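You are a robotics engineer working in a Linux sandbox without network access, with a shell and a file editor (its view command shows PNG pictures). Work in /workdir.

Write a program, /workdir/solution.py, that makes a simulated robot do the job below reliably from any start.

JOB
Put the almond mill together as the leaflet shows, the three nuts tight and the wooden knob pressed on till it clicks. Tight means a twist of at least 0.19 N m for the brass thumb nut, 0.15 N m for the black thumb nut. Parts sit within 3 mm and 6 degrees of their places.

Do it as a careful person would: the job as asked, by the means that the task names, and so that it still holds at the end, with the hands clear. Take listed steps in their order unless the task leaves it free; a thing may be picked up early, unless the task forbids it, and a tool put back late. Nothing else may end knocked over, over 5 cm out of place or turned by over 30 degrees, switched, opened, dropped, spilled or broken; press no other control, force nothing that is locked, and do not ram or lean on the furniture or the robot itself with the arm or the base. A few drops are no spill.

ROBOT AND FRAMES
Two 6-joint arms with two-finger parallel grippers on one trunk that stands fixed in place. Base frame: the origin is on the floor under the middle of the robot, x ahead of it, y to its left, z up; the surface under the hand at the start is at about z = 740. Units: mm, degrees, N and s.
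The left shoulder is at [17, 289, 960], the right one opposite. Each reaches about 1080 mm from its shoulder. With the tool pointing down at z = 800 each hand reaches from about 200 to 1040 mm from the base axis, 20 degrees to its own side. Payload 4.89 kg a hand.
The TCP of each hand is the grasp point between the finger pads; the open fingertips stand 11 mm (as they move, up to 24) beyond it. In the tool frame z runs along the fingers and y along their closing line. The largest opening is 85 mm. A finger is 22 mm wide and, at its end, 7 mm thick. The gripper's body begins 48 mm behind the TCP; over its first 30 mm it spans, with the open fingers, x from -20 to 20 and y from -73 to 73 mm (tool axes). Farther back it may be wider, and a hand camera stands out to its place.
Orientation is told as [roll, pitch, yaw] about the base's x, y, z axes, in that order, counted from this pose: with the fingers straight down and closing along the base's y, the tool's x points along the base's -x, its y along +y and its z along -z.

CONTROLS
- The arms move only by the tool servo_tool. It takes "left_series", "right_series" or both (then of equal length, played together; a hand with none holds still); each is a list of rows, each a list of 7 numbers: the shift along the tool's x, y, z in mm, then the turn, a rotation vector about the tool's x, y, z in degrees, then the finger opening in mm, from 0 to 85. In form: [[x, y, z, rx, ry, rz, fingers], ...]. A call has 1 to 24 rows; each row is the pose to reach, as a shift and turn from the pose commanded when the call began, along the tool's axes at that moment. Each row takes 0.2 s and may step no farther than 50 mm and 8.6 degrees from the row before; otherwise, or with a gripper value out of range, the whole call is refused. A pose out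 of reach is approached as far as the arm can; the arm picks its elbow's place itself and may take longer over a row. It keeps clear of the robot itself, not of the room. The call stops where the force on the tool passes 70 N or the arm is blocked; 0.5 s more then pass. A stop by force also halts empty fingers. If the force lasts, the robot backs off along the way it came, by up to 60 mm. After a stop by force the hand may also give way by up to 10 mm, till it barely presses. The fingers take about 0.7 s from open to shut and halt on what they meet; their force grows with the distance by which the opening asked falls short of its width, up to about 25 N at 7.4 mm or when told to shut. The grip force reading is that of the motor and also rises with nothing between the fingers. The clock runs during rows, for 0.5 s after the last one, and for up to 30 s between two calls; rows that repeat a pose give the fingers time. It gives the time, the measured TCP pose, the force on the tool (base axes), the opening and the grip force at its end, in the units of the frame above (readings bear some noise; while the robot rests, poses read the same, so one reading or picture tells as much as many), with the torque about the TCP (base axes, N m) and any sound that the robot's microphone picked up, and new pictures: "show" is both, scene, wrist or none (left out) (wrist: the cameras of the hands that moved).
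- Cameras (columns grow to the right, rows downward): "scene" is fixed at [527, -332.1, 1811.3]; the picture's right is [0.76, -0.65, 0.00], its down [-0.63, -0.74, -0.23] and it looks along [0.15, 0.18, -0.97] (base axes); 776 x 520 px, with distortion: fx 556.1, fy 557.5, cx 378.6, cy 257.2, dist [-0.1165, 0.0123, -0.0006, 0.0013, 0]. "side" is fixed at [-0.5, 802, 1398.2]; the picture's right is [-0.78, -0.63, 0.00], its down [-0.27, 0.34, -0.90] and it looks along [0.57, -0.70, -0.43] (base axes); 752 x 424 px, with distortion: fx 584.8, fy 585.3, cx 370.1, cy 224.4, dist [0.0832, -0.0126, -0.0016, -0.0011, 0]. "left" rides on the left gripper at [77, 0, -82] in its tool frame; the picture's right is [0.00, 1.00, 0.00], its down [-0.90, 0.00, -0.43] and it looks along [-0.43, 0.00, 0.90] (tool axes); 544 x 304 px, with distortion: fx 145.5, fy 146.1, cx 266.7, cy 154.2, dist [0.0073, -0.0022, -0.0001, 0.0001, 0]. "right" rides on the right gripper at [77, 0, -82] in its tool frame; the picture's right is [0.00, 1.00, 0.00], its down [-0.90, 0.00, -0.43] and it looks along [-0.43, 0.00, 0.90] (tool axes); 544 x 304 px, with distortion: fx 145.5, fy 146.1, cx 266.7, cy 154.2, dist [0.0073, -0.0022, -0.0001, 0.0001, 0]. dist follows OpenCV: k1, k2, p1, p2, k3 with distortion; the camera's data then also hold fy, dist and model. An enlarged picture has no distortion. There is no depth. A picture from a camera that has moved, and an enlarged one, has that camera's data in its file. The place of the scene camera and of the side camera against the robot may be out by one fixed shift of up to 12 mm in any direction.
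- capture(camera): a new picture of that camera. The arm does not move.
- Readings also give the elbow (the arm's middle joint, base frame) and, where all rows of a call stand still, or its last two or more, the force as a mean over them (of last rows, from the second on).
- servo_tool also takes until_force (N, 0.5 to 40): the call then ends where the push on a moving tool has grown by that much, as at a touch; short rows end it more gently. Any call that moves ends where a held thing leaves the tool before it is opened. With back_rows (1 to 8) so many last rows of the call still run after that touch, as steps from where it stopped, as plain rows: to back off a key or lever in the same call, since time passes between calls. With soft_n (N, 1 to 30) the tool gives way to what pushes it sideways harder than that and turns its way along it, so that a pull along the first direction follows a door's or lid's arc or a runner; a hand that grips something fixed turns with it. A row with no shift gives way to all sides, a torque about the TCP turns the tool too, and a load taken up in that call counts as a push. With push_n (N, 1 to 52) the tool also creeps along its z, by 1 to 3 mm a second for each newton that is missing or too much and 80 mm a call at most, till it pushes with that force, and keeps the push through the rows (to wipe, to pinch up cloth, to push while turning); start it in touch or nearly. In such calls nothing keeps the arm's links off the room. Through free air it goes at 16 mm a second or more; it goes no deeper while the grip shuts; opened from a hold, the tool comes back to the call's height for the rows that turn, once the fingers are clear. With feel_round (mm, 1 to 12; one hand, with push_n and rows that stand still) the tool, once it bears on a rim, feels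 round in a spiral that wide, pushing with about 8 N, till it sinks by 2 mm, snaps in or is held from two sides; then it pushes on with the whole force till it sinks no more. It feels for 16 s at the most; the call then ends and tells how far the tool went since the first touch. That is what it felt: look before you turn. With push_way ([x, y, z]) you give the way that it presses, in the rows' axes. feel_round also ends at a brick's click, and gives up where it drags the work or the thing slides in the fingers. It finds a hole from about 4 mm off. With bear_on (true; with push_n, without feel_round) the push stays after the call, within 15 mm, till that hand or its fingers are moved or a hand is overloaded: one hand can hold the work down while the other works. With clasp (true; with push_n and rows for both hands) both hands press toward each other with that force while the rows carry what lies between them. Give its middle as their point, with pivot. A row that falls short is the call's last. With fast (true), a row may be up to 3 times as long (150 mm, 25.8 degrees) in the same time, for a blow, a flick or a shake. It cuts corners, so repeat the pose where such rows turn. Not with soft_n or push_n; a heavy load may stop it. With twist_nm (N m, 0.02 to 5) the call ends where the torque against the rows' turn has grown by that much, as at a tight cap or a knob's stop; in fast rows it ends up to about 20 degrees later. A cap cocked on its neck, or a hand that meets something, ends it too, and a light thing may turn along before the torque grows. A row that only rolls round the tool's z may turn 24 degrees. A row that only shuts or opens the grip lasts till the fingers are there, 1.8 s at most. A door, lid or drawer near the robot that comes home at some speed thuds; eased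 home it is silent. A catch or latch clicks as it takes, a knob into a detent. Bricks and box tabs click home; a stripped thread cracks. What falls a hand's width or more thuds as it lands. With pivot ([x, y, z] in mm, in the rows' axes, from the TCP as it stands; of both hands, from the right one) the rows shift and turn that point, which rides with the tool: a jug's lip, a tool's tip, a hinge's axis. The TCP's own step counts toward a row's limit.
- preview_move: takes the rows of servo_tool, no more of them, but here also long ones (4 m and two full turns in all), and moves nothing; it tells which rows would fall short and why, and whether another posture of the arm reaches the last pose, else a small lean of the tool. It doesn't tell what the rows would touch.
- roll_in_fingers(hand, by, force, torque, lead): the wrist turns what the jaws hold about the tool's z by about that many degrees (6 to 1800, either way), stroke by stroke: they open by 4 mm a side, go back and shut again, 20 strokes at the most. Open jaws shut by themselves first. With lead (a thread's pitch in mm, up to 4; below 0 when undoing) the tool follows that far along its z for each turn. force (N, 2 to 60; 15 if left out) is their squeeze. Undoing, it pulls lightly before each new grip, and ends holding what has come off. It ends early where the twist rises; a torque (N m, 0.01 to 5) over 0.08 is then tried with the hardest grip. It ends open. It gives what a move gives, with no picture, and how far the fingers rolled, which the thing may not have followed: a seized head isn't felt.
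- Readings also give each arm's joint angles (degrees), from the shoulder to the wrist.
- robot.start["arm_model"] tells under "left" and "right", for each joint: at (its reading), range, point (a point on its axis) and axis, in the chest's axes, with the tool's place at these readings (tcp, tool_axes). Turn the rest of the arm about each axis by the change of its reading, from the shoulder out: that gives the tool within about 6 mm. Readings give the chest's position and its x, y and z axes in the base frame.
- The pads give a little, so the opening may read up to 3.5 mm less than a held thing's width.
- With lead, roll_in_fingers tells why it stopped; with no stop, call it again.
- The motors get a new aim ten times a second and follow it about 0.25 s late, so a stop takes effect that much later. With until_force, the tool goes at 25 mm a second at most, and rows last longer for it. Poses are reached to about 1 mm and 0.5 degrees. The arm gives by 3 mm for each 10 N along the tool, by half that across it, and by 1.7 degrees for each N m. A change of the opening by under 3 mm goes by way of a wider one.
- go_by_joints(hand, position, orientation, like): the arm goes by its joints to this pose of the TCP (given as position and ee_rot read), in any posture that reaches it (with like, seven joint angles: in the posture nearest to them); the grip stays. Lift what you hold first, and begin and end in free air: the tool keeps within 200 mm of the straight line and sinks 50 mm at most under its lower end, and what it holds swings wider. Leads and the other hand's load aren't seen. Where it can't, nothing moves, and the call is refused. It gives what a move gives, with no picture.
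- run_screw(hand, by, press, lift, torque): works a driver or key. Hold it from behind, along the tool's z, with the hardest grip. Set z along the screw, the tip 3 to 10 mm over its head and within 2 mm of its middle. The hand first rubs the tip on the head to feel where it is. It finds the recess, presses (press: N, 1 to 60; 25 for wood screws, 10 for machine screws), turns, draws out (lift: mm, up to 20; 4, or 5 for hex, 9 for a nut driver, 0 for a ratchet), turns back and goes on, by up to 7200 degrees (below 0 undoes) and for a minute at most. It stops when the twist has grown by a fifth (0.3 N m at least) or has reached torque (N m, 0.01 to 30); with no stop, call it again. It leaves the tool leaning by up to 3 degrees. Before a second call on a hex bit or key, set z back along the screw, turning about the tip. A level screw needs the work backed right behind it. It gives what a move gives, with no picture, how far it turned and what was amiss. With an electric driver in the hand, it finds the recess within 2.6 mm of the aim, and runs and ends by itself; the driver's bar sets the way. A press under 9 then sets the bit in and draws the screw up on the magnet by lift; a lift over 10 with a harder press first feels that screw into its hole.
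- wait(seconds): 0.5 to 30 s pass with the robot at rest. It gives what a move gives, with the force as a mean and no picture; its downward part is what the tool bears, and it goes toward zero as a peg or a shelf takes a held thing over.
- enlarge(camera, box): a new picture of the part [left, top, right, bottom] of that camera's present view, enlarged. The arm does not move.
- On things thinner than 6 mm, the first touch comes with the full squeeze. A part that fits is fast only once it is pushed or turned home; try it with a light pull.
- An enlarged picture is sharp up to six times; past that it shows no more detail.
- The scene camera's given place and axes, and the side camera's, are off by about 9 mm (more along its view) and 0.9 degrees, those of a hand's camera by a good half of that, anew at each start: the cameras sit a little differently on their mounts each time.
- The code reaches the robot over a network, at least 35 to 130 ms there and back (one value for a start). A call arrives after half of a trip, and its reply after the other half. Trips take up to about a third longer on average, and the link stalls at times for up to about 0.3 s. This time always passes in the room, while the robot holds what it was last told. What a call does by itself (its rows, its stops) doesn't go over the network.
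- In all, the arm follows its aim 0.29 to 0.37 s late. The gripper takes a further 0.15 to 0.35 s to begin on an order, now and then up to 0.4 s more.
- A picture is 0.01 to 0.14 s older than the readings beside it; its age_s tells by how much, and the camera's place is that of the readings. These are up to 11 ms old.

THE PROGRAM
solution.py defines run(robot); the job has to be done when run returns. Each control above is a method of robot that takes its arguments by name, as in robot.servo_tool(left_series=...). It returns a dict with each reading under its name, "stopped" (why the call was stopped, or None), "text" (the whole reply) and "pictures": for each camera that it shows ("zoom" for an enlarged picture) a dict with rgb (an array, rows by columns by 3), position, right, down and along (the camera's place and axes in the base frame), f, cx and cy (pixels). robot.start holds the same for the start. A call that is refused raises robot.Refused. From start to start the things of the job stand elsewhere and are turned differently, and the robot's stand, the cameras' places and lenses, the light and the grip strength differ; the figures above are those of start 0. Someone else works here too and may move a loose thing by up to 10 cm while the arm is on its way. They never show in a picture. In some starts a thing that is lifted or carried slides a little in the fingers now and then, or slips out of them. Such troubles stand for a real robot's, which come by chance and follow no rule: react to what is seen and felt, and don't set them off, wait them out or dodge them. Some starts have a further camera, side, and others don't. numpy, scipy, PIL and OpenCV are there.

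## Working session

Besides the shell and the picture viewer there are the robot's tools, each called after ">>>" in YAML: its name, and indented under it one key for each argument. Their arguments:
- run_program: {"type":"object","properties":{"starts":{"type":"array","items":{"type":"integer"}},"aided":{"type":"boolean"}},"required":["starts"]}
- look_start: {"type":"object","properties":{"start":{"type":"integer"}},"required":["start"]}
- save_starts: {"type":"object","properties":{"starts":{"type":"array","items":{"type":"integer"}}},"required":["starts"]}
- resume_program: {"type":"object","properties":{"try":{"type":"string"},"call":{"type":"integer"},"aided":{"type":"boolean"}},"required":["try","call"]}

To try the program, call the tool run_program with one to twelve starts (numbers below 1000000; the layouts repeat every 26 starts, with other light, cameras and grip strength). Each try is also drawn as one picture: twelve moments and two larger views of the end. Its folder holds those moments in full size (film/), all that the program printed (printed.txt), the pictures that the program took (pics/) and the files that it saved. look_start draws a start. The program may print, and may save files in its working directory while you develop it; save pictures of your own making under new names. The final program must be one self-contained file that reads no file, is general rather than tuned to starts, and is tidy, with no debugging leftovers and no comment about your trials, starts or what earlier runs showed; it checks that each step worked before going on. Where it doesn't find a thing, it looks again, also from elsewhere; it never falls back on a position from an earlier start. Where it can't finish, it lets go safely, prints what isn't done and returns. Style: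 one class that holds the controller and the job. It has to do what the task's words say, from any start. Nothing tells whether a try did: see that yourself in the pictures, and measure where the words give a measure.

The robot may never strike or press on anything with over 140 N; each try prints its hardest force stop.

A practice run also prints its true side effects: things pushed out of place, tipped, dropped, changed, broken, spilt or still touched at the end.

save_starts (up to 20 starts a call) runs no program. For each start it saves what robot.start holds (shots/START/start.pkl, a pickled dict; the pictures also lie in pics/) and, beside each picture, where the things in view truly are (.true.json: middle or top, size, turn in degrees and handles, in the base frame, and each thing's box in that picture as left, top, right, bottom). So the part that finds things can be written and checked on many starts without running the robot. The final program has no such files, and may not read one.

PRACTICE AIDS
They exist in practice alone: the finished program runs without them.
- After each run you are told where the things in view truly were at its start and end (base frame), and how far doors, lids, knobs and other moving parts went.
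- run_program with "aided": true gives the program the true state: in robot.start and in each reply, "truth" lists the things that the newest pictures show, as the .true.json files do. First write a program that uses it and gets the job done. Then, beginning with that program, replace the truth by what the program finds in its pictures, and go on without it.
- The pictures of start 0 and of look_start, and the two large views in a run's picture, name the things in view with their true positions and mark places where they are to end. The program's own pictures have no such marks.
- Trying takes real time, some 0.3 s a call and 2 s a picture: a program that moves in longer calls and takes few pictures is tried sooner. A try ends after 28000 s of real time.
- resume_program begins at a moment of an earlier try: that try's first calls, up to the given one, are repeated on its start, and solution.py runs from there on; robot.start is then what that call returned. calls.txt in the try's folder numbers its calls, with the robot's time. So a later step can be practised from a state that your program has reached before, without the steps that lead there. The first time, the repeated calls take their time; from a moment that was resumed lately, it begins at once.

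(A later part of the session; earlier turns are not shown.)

>>> run_program:
  starts: [2,5,8,9]
  aided: true

```text
start 2: the program ran to its end; ended at 536 s after 264 calls; force stops 0; side effects: none; picture: runs/034_start2/film.png
truly, at the start (base frame, mm): mill body middle [726.0, -153.0, 821.0], turned -89.0 degrees; flour drawer middle [647.0, -5.0, 760.0], turned 89.0 degrees; bronze bush middle [559.0, -44.0, 748.0], turned -113.0 degrees; mill spindle middle [819.0, 18.0, 816.0], turned -90.0 degrees; grinding cone middle [622.0, 89.0, 751.0], turned -78.0 degrees; grinding ring middle [717.0, 154.0, 755.0], turned 120.0 degrees; mill hopper middle [988.0, -463.0, 766.0], turned 94.0 degrees; mill bridge middle [607.0, -549.0, 744.0], turned 88.0 degrees; bronze bush middle [898.0, 140.0, 748.0], turned 144.0 degrees; red collar middle [741.0, -433.0, 746.0], turned -16.0 degrees; mill crank middle [595.0, -341.0, 752.0], turned -32.0 degrees; brass thumb nut middle [604.0, -144.0, 747.0], turned -109.0 degrees; brass thumb nut middle [780.0, -600.0, 747.0], turned 29.0 degrees; black thumb nut middle [613.0, 138.0, 749.0], turned -175.0 degrees; wooden knob middle [755.0, -342.0, 759.0], turned -49.0 degrees; parts block middle [818.0, 68.0, 750.0], turned -90.0 degrees
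truly, at the end (base frame, mm): mill body middle [726.0, -153.0, 821.0], turned -89.0 degrees; flour drawer middle [647.0, -4.0, 760.0], turned 90.0 degrees; bronze bush middle [559.0, -44.0, 748.0], turned -110.0 degrees; mill spindle middle [819.0, 19.0, 816.0], turned -86.0 degrees; grinding cone middle [622.0, 88.0, 751.0], turned -79.0 degrees; grinding ring middle [717.0, 155.0, 755.0], turned 121.0 degrees; mill hopper middle [987.0, -462.0, 766.0], turned 95.0 degrees; mill bridge middle [609.0, -549.0, 744.0], turned 88.0 degrees; bronze bush middle [898.0, 140.0, 748.0], turned 144.0 degrees; red collar middle [741.0, -433.0, 746.0], turned -16.0 degrees; mill crank middle [595.0, -341.0, 752.0], turned -31.0 degrees; brass thumb nut middle [604.0, -144.0, 747.0], turned -109.0 degrees; brass thumb nut middle [780.0, -600.0, 747.0], turned 29.0 degrees; black thumb nut middle [613.0, 139.0, 749.0], turned -176.0 degrees; wooden knob middle [756.0, -346.0, 759.0], turned -56.0 degrees
survey ['mill body'] []
mill spindle 16.107507836858062 0 10.0
mill spindle 35.355608061900355 0 5.5
mill spindle 40.80464490609386 0 5.4
flour drawer 14.404499319471599 0 56.0
flour drawer 5 23.120040275860717 58.2
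grinding ring 11.374853724020731 0 51.7
T wooden knob the wooden knob left the fingers
survey [] []
wooden knob 3 28.293938833578647 28.5
mill crank 5 20.43907646349942 22.3
T mill bridge the mill bridge left the fingers
survey [] []
grinding cone 5 -23.19894711360508 31.4
bronze bush 3 -32.459566708098755 23.7
mill hopper 5 28.672484317796005 76.3
black thumb nut 4 21.85686361110795 25.5
calls 264

start 5: the program ran to its end; ended at 550 s after 261 calls; force stops 0; side effects: none; picture: runs/034_start5/film.png
truly, at the start (base frame, mm): mill body middle [764.0, -206.0, 821.0], turned -92.0 degrees; flour drawer middle [605.0, -173.0, 760.0], turned 91.0 degrees; bronze bush middle [944.0, 125.0, 748.0], turned -21.0 degrees; mill spindle middle [921.0, 55.0, 816.0], turned -70.0 degrees; grinding cone middle [708.0, 175.0, 751.0], turned 174.0 degrees; grinding ring middle [797.0, -8.0, 755.0], turned -88.0 degrees; mill hopper middle [730.0, -532.0, 766.0], turned -43.0 degrees; mill bridge middle [946.0, -472.0, 744.0], turned -88.0 degrees; bronze bush middle [699.0, -82.0, 748.0], turned 116.0 degrees; red collar middle [928.0, -122.0, 746.0], turned 115.0 degrees; mill crank middle [603.0, -60.0, 752.0], turned -170.0 degrees; brass thumb nut middle [726.0, -341.0, 747.0], turned 133.0 degrees; brass thumb nut middle [669.0, -351.0, 747.0], turned -137.0 degrees; black thumb nut middle [717.0, 4.0, 749.0], turned 157.0 degrees; wooden knob middle [912.0, -335.0, 759.0], turned 142.0 degrees; parts block middle [904.0, 102.0, 750.0], turned -70.0 degrees
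truly, at the end (base frame, mm): mill body middle [764.0, -206.0, 821.0], turned -92.0 degrees; flour drawer middle [605.0, -174.0, 760.0], turned 91.0 degrees; bronze bush middle [944.0, 125.0, 748.0], turned -21.0 degrees; mill spindle middle [919.0, 55.0, 816.0], turned -86.0 degrees; grinding cone middle [759.0, 209.0, 751.0], turned -180.0 degrees; grinding ring middle [796.0, -9.0, 755.0], turned -88.0 degrees; mill hopper middle [729.0, -534.0, 766.0], turned -43.0 degrees; mill bridge middle [945.0, -471.0, 744.0], turned -88.0 degrees; bronze bush middle [702.0, -83.0, 748.0], turned 112.0 degrees; red collar middle [928.0, -122.0, 746.0], turned 115.0 degrees; mill crank middle [602.0, -63.0, 752.0], turned -170.0 degrees; brass thumb nut middle [726.0, -341.0, 747.0], turned 133.0 degrees; brass thumb nut middle [669.0, -351.0, 747.0], turned -137.0 degrees; black thumb nut middle [717.0, 1.0, 749.0], turned 158.0 degrees; wooden knob middle [913.0, -339.0, 759.0], turned 146.0 degrees
survey ['mill body'] []
mill spindle 14.679020921402778 0 9.9
mill spindle 34.464506177030145 0 7.1
mill spindle 40.5403241203957 0 5.6
flour drawer 17.173673066220882 0 55.8
flour drawer 5 -31.507269213638395 56.0
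grinding ring 12.082874189101098 0 52.0
T wooden knob the wooden knob left the fingers
survey [] []
wooden knob 3 23.69018750908976 28.5
mill crank 5 19.746529715278395 21.8
mill bridge 5 -23.95127743435748 25.9
T grinding cone the grinding cone is not where it was
survey [] []
bronze bush 3 -20.388432555815058 23.5
mill hopper 5 26.54143858191574 74.2
black thumb nut 4 28.161730905514986 25.5
calls 261

start 8: the program ran to its end; ended at 544 s after 270 calls; force stops 0; side effects: none; picture: runs/034_start8/film.png
truly, at the start (base frame, mm): mill body middle [708.0, -85.0, 821.0], turned -90.0 degrees; flour drawer middle [483.0, -38.0, 760.0], turned 148.0 degrees; bronze bush middle [578.0, 180.0, 748.0], turned 130.0 degrees; mill spindle middle [745.0, 58.0, 816.0], turned -96.0 degrees; grinding cone middle [611.0, -97.0, 751.0], turned 116.0 degrees; grinding ring middle [565.0, 254.0, 755.0], turned -62.0 degrees; mill hopper middle [789.0, -304.0, 766.0], turned 7.0 degrees; mill bridge middle [538.0, -385.0, 744.0], turned -23.0 degrees; bronze bush middle [504.0, 78.0, 748.0], turned 44.0 degrees; red collar middle [896.0, -434.0, 746.0], turned -151.0 degrees; mill crank middle [679.0, -324.0, 752.0], turned 177.0 degrees; brass thumb nut middle [690.0, -203.0, 747.0], turned -72.0 degrees; brass thumb nut middle [576.0, -156.0, 747.0], turned -146.0 degrees; black thumb nut middle [630.0, 168.0, 749.0], turned -57.0 degrees; wooden knob middle [575.0, -282.0, 759.0], turned 95.0 degrees; parts block middle [750.0, 108.0, 750.0], turned -96.0 degrees
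truly, at the end (base frame, mm): mill body middle [708.0, -85.0, 821.0], turned -90.0 degrees; flour drawer middle [483.0, -39.0, 760.0], turned 148.0 degrees; bronze bush middle [578.0, 180.0, 748.0], turned 130.0 degrees; mill spindle middle [745.0, 58.0, 816.0], turned -77.0 degrees; grinding cone middle [610.0, -96.0, 751.0], turned 116.0 degrees; grinding ring middle [565.0, 254.0, 755.0], turned -62.0 degrees; mill hopper middle [789.0, -305.0, 766.0], turned 9.0 degrees; mill bridge middle [538.0, -386.0, 744.0], turned -23.0 degrees; bronze bush middle [504.0, 78.0, 748.0], turned 44.0 degrees; red collar middle [896.0, -434.0, 746.0], turned -151.0 degrees; mill crank middle [679.0, -324.0, 752.0], turned 177.0 degrees; brass thumb nut middle [690.0, -203.0, 747.0], turned -72.0 degrees; brass thumb nut middle [576.0, -156.0, 747.0], turned -146.0 degrees; black thumb nut middle [630.0, 168.0, 749.0], turned -56.0 degrees; wooden knob middle [575.0, -283.0, 759.0], turned 99.0 degrees
survey ['mill body'] []
mill spindle 12.296452284497752 0 10.0
mill spindle 32.29280204575497 0 7.3
mill spindle 42.264344609411815 0 4.9
flour drawer 12.36447639452151 0 56.0
flour drawer 5 -28.747749773342505 56.1
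grinding ring 11.762843978635527 0 52.0
T wooden knob the wooden knob left the fingers
survey [] []
T wooden knob the left arm fell short
survey [] []
mill crank 5 22.969043373716097 22.1
mill bridge 5 -23.854213643652756 26.1
grinding cone 5 25.760432295535214 31.6
bronze bush 3 30.33362116687134 23.0
mill hopper 5 -20.252463540678544 74.3
black thumb nut 4 25.558717266500885 26.2
calls 270

start 9: the program ran to its end; ended at 502 s after 265 calls; force stops 0; side effects: none; picture: runs/034_start9/film.png
truly, at the start (base frame, mm): mill body middle [708.0, -73.0, 821.0], turned -76.0 degrees; flour drawer middle [495.0, 147.0, 760.0], turned -171.0 degrees; bronze bush middle [537.0, 31.0, 748.0], turned 140.0 degrees; mill spindle middle [631.0, 79.0, 816.0], turned -85.0 degrees; grinding cone middle [505.0, -150.0, 751.0], turned 169.0 degrees; grinding ring middle [374.0, -48.0, 755.0], turned 148.0 degrees; mill hopper middle [741.0, -256.0, 766.0], turned -171.0 degrees; mill bridge middle [831.0, -394.0, 744.0], turned -30.0 degrees; bronze bush middle [792.0, 300.0, 748.0], turned 34.0 degrees; red collar middle [591.0, -6.0, 746.0], turned -141.0 degrees; mill crank middle [526.0, -60.0, 752.0], turned 84.0 degrees; brass thumb nut middle [706.0, -480.0, 747.0], turned -173.0 degrees; brass thumb nut middle [634.0, -407.0, 747.0], turned -75.0 degrees; black thumb nut middle [567.0, -320.0, 749.0], turned -62.0 degrees; wooden knob middle [591.0, -195.0, 759.0], turned 175.0 degrees; parts block middle [626.0, 129.0, 750.0], turned -85.0 degrees
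truly, at the end (base frame, mm): mill body middle [708.0, -73.0, 821.0], turned -76.0 degrees; flour drawer middle [495.0, 147.0, 760.0], turned -172.0 degrees; bronze bush middle [538.0, 31.0, 748.0], turned 139.0 degrees; mill spindle middle [631.0, 78.0, 816.0], turned -84.0 degrees; grinding cone middle [505.0, -149.0, 751.0], turned 171.0 degrees; grinding ring middle [373.0, -49.0, 755.0], turned 148.0 degrees; mill hopper middle [741.0, -256.0, 766.0], turned -171.0 degrees; mill bridge middle [831.0, -394.0, 744.0], turned -30.0 degrees; bronze bush middle [792.0, 300.0, 748.0], turned 34.0 degrees; red collar middle [591.0, -6.0, 746.0], turned -141.0 degrees; mill crank middle [527.0, -61.0, 752.0], turned 84.0 degrees; brass thumb nut middle [706.0, -480.0, 747.0], turned -173.0 degrees; brass thumb nut middle [634.0, -407.0, 747.0], turned -75.0 degrees; black thumb nut middle [567.0, -319.0, 749.0], turned -62.0 degrees; wooden knob middle [591.0, -198.0, 759.0], turned 170.0 degrees
survey ['mill body'] []
mill spindle 14.095779185055761 0 9.9
mill spindle 33.41581211574022 0 7.4
mill spindle 43.98197180386795 0 5.5
flour drawer 14.33291828357651 0 56.1
flour drawer 5 25.656892491776013 58.4
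grinding ring 11.66658765609963 0 51.4
T wooden knob the wooden knob left the fingers
survey [] []
wooden knob 3 -20.707920325088825 28.0
mill crank 5 24.927475596197052 22.0
mill bridge 5 24.41735020222288 26.2
grinding cone 5 18.117771321230205 31.7
bronze bush 3 33.49675866131348 23.7
mill hopper 5 -26.900995380374354 75.4
T black thumb nut the left arm fell short
survey [] []
calls 265
```

```bash
cd /workdir/dev; ls; wc -l src/*.py; cat mk.sh
```

```text
a.png
b.png
base.py
body.pkl
c.png
cal0.py
cal1.py
col0.py
d.png
dims.py
dims2.py
e1.py
e2.py
e3.py
e4.py
e5.py
e6.py
e7.py
e8.py
ed.py
fake.py
g0.png
g1.png
geo.py
harness.py
ld.py
leaf.png
leaf_a.png
leaf_b.png
leaf_c.png
m.py
mk.sh
mosaic.py
room0.py
shapes0.py
sr.py
src
src_v0
src_v1
src_v2
src_v3
src_v4
src_v5
src_v6
src_v7
sv.py
t0.py
t1.py
t10.py
t11.py
t12.py
t13.py
t14.py
t2.py
t3.py
t4.py
t5.py
t6.py
t7.py
t8.py
t9.py
tr.py
u.py
why.py
x1.py
x10.py
x11.py
x12.py
x13.py
x2.py
x3.py
x4.py
x5.py
x6.py
x7.py
x8.py
x9.py
xlib.py
   199 src/a_geo.py
   151 src/b_parts.py
   151 src/c_vision.py
   297 src/d_survey.py
   617 src/e_ctrl.py
   244 src/f_find.py
   756 src/g_job.py
  2415 total
#!/bin/bash
# mk.sh EXP : solution.py = src + harness + EXP
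cd /workdir/dev; cat src/[a-y]_*.py harness.py "$1" > ../solution.py; python3 -c "import ast;ast.parse(open('../solution.py').read())"
```

```bash
cd /workdir/dev; cat harness.py; cat x6.py; cat x13.py; cat ld.py
```

```text
# ================================================================ DEV
import sys, pickle, os, time, glob, traceback, json
np.set_printoptions(suppress=True, precision=2, linewidth=170)
KINDS = {k.name: k for k in (BODY, DRAWER, BUSH, SPINDLE, CONE, RING, HOPPER, BRIDGE, BRASS_NUT, COLLAR, CRANK, BLACK_NUT, KNOB, BLOCK, LEAFLET)}
def truth_pose(t):
    k = KINDS[t['name']]; at = pose([*t['centre'][:2], t['foot_top_z'][0]], t['yaw'])
    if k is DRAWER: at = at @ spin(90) @ shift(-28.5)
    if k is CRANK: at = at @ shift(-38.1)
    return at
class Pk(pickle.Pickler):
    def persistent_id(s, o):
        return o.name if isinstance(o, Rec) and getattr(o, 'name', None) in KINDS and hasattr(o, 'creases') else None
class Up(pickle.Unpickler):
    def persistent_load(s, n): return KINDS[n]
_refine = refine
DBG = Rec(n=0, job=None)
def overlay(view, edges, at, name, note=''):
    im = view.rgb[..., ::-1].astype(np.uint8).copy()
    if len(edges.points):
        for q in edge_pixels(view, edges, at)[0]: cv2.circle(im, tuple(np.int32(np.clip(q * 16, -1e6, 1e6))), 9, (0, 0, 255), -1, cv2.LINE_AA, 4)
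    cv2.putText(im, note, (2, 12), 0, .42, (255, 255, 0)); os.makedirs('fit', exist_ok=True); cv2.imwrite(f'fit/{name}.jpg', im)
_match = match
def report(view, edges, f):
    if DBG.job is not None and not getattr(DBG, 'quiet', False):
        DBG.n += 1; who = '/'.join(x.name for x in traceback.extract_stack()[-4:-2])
        note = f'{DBG.job.n}.{DBG.n} {who} sup {f.support:.2f} n {f.count}'
        overlay(view, edges, f.pose, f'{DBG.job.n:03d}_{DBG.n}', note); DBG.job.log('  fit', note, f.x, '->', f.pose[:3, 3], round(bearing(f.pose[:3, 0]), 1))
    return f
def refine(view, edges, *a, **k):
    return report(view, edges, _refine(view, edges, *a, **k))
def match(view, edges, *a):
    DBG.quiet = True; f = _match(view, edges, *a); DBG.quiet = False
    return report(view, edges, f)
class Dev(MillJob):
    def __init__(s, robot):
        DBG.job = s; s.logf = open('log.txt', 'w'); os.makedirs('ck', exist_ok=True)
        if 'arm_model' in robot.start and robot.start.get('clock', 0) == 0:
            MillJob.__init__(s, robot); s.n = 0; s.resumed = False
        else:
            cands = []
            for t, c in RESUME:
                st = Up(open(f'/workdir/runs/{t}/ck/{c}.pkl', 'rb')).load()
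                cands.append((abs(st['readings']['clock'] - robot.start.get('clock', st['readings']['clock'])) + sum(length(np.subtract(st['readings'][h + '_position'], robot.start.get(h + '_position', st['readings'][h + '_position']))) for h in SIDES), len(cands), st))
            s.foreign = []; s.hints = []; s.__dict__.update(min(cands)[2]); [t.__dict__.setdefault('tried', []) for t in s.things]; [t.__dict__.setdefault('rough', t.sighted is not None) for t in s.things]; s.robot = robot; s.resumed = True; s.readings.update(robot.start)
    def log(s, *a):
        print(*a, file=s.logf, flush=True)
    def say(s, *a):
        if not str(a[0]).startswith(globals().get('QUIET', ('done', '  seen', '  crank', '  drawer', '  caught'))): print(*a)
        s.log(*a)
    def save(s):
        st = {k: v for k, v in s.__dict__.items() if k not in ('robot', 'logf')}; st['readings'] = {k: v for k, v in s.readings.items() if k != 'pictures'}
        Pk(open(f'ck/{s.n}.pkl', 'wb')).dump(st)
    def call(s, control, **a):
        s.save(); r = MillJob.call(s, control, **a); s.n += 1; DBG.n = 0
        who = '/'.join(f.name for f in traceback.extract_stack()[:-1] if f.name not in ('play', 'line', '<module>', 'run', 'call', '_run_module_as_main', '_run_code', 'look_at'))[-60:]
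        hs = [h for h in SIDES if h + '_series' in a or a.get('hand') == h]
        o = {k: v for k, v in a.items() if not k.endswith('series') and k not in ('box', 'hand', 'camera')}
        txt = [l for l in r['text'].split('\n') if not l.startswith(('left', 'right', 'clock', 'chest', 'hardest press', 'picture', 'truth'))] if hs or control == 'wait' else ''
        s.last = (f"{s.n} t{s.readings['clock']:.0f} {who} {control if control != 'servo_tool' else ''} {o or ''} " + ' '.join(
            f"{h[0].upper()} {r[h + '_position']} {r[h + '_ee_rot']} F{r[h + '_contact_force']} T{r[h + '_wrist_torque']} w{r[h + '_width']}" for h in hs) + f" {r['stopped'] or ''} {' | '.join(txt)[:400]}")
        s.log(s.last); return r
    def seed(s):
        s.things = [make_thing(KINDS[t['name']], truth_pose(t)) for t in s.readings['truth'] if t['name'] in KINDS]
        s.body = [t for t in s.things if t.kind is BODY][0]; s.body.margin = 0.7; s.body.seat = shift()
    def true_off(s, thing, at):
        c = [t for t in s.readings.get('truth') or [] if t['name'] == thing.kind.name]
        if not c: return ''
        t = min(c, key=lambda t: length((truth_pose(t) - at)[:3, 3])); d = (truth_pose(t) - at)[:3, 3]
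        return f"T{d} yaw {wrap(bearing(truth_pose(t)[:3, 0]) - bearing(at[:3, 0]), thing.kind.turns or 1):.0f} tilt {t['tilt']}"
    def true_hold(s, hand): return s.true_off(s.load[hand], s.load[hand].pose)
    wh = []
    def where(s): s.wh = s.wh + [s.stage]; return '/'.join(f.name for f in traceback.extract_tb(sys.exc_info()[2])[1:])
    def stop_here(s):
        s.save(); return s.stage >= globals().get('STOP', 99) or s.wh.count(s.stage) >= globals().get('MOST', 3)
    def first(s, kind):
        return [t for t in s.things if t.kind is kind and t.seat is None][0]
    def show(s, *kinds):
        for t in s.readings.get('truth') or []:
            if any(t['name'] == k.name for k in kinds):
                rel = inv(s.body.pose) @ truth_pose(t); s.say('   T', t['name'], rel[:3, 3], 'yaw', round(bearing(rel[:3, 0])), 'tilt', t['tilt'])
RESUME=[]
def run(robot):
    s=Dev(robot)
    try: s.run()
    except Exception: s.say(traceback.format_exc()[-900:])
    s.save(); print('calls',s.n,'clock',round(s.readings['clock']))
RESUME=[]
class Lab(Dev):
    def lift(s,hand):
        thing=s.load[hand]; tool=s.tool(hand); orig=thing.pose; held=thing.held; d,ang=s.test
        pivot=tool@shift(z=finger_tip(thing.gripped)-10)
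        new=raised(pivot@pose(pitch=-ang)@inv(pivot)@tool,d)
        s.set_fingers(hand,min(85,thing.gripped+8)); s.line(hand,new,10); s.set_fingers(hand,0); new=s.tool(hand)
        s.true_held=inv(new)@orig
        if ang: s.line(hand,raised(new,50),15); s.line(hand,raised(tool,50))
        else: s.line(hand,raised(tool,max(35,d+2)),15)
        s.log('LAB',s.n+1,thing.kind.name,d,ang); t=time.time()
        s.look_at(hand,thing,10,KNURL_BLUR); s.look_at(hand,thing,35,KNURL_BLUR)
        print(thing.kind.name,d,ang,s.width(hand))
        if ang: s.line(hand,raised(new,50))
        s.line(hand,raised(new,1),15); s.let_go(hand,70); thing.pose=orig; return True
def run(robot):
    s=Lab(robot); rng=np.random.default_rng(int(abs(robot.start['left_position'][0]*10)))
    s.withdraw(); s.survey(); u=rng.uniform; sg=lambda:rng.choice([-1,1])
    for kind,d,ang in [(SPINDLE,u(12,22),0),(SPINDLE,u(30,36),0),(SPINDLE,u(38,44),0),(DRAWER,u(11,18),0),(DRAWER,5,sg()*u(18,35)),(RING,u(10,13),0),(KNOB,u(11,14),0),(KNOB,3,sg()*u(18,40)),
                       (CRANK,5,sg()*u(18,25)),(BRIDGE,5,sg()*u(18,25)),(CONE,5,sg()*u(18,28)),(BUSH,3,sg()*u(18,35)),(HOPPER,5,sg()*u(18,30)),(BLACK_NUT,4,sg()*u(18,30))]:
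        try:
            thing=s.loose(kind); s.test=d,ang
            for _ in range(3):
                plan=s.plan(thing,[raised(thing.pose,100)],lambda *a:0.)
                if plan is None or s.take(thing,plan): break
        except (Trouble,robot.Refused) as e:
            print('T',kind.name,e); s.withdraw(); s.survey()
    s.withdraw(); s.save(); print('calls',s.n)
"load a checkpoint offline: s=load(try,call)"
import os,sys
exec(open('/workdir/solution.py').read())
def load(t,c):
    s=Dev.__new__(Dev);s.foreign=[];s.hints=[];s.__dict__.update(Up(open(f'/workdir/runs/{t}/ck/{c}.pkl','rb')).load());s.logf=sys.stdout;[t.__dict__.setdefault('rough',t.sighted is not None) for t in s.things];[t.__dict__.setdefault('tried',[]) for t in s.things];return s
def picture(t,c):
    calls=[int(l.split()[0]) for l in open(f'/workdir/runs/{t}/calls.txt') if 'enlarge' in l and l.split()[0].isdigit()]
    fs=sorted(glob.glob(f'/workdir/runs/{t}/pics/*_zoom.png'),key=lambda f:int(os.path.basename(f).split('_')[0]))
    f=fs[calls.index(c)-len(calls)];p=json.load(open(f[:-4]+'.json'));p['rgb']=cv2.imread(f)[...,::-1];return p
def replay(t,c):
    "state just after enlarge call c; its look() returns that picture"
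    s=load(t,c-1);p=picture(t,c);s.n=c
    s.call=lambda *a,**k:dict(pictures={'zoom':p});s.hand=min(SIDES,key=lambda h:length((s.tool(h)@s.mount[h])[:3,3]-p['position']))
    s.view=s.look(s.hand,np.zeros((1,3)),0);s.p=p;return s
def tpose(s,kind,near=None):
    c=[truth_pose(t) for t in load(s.t,s.n).readings['truth'] if t['name']==kind.name];return c
```

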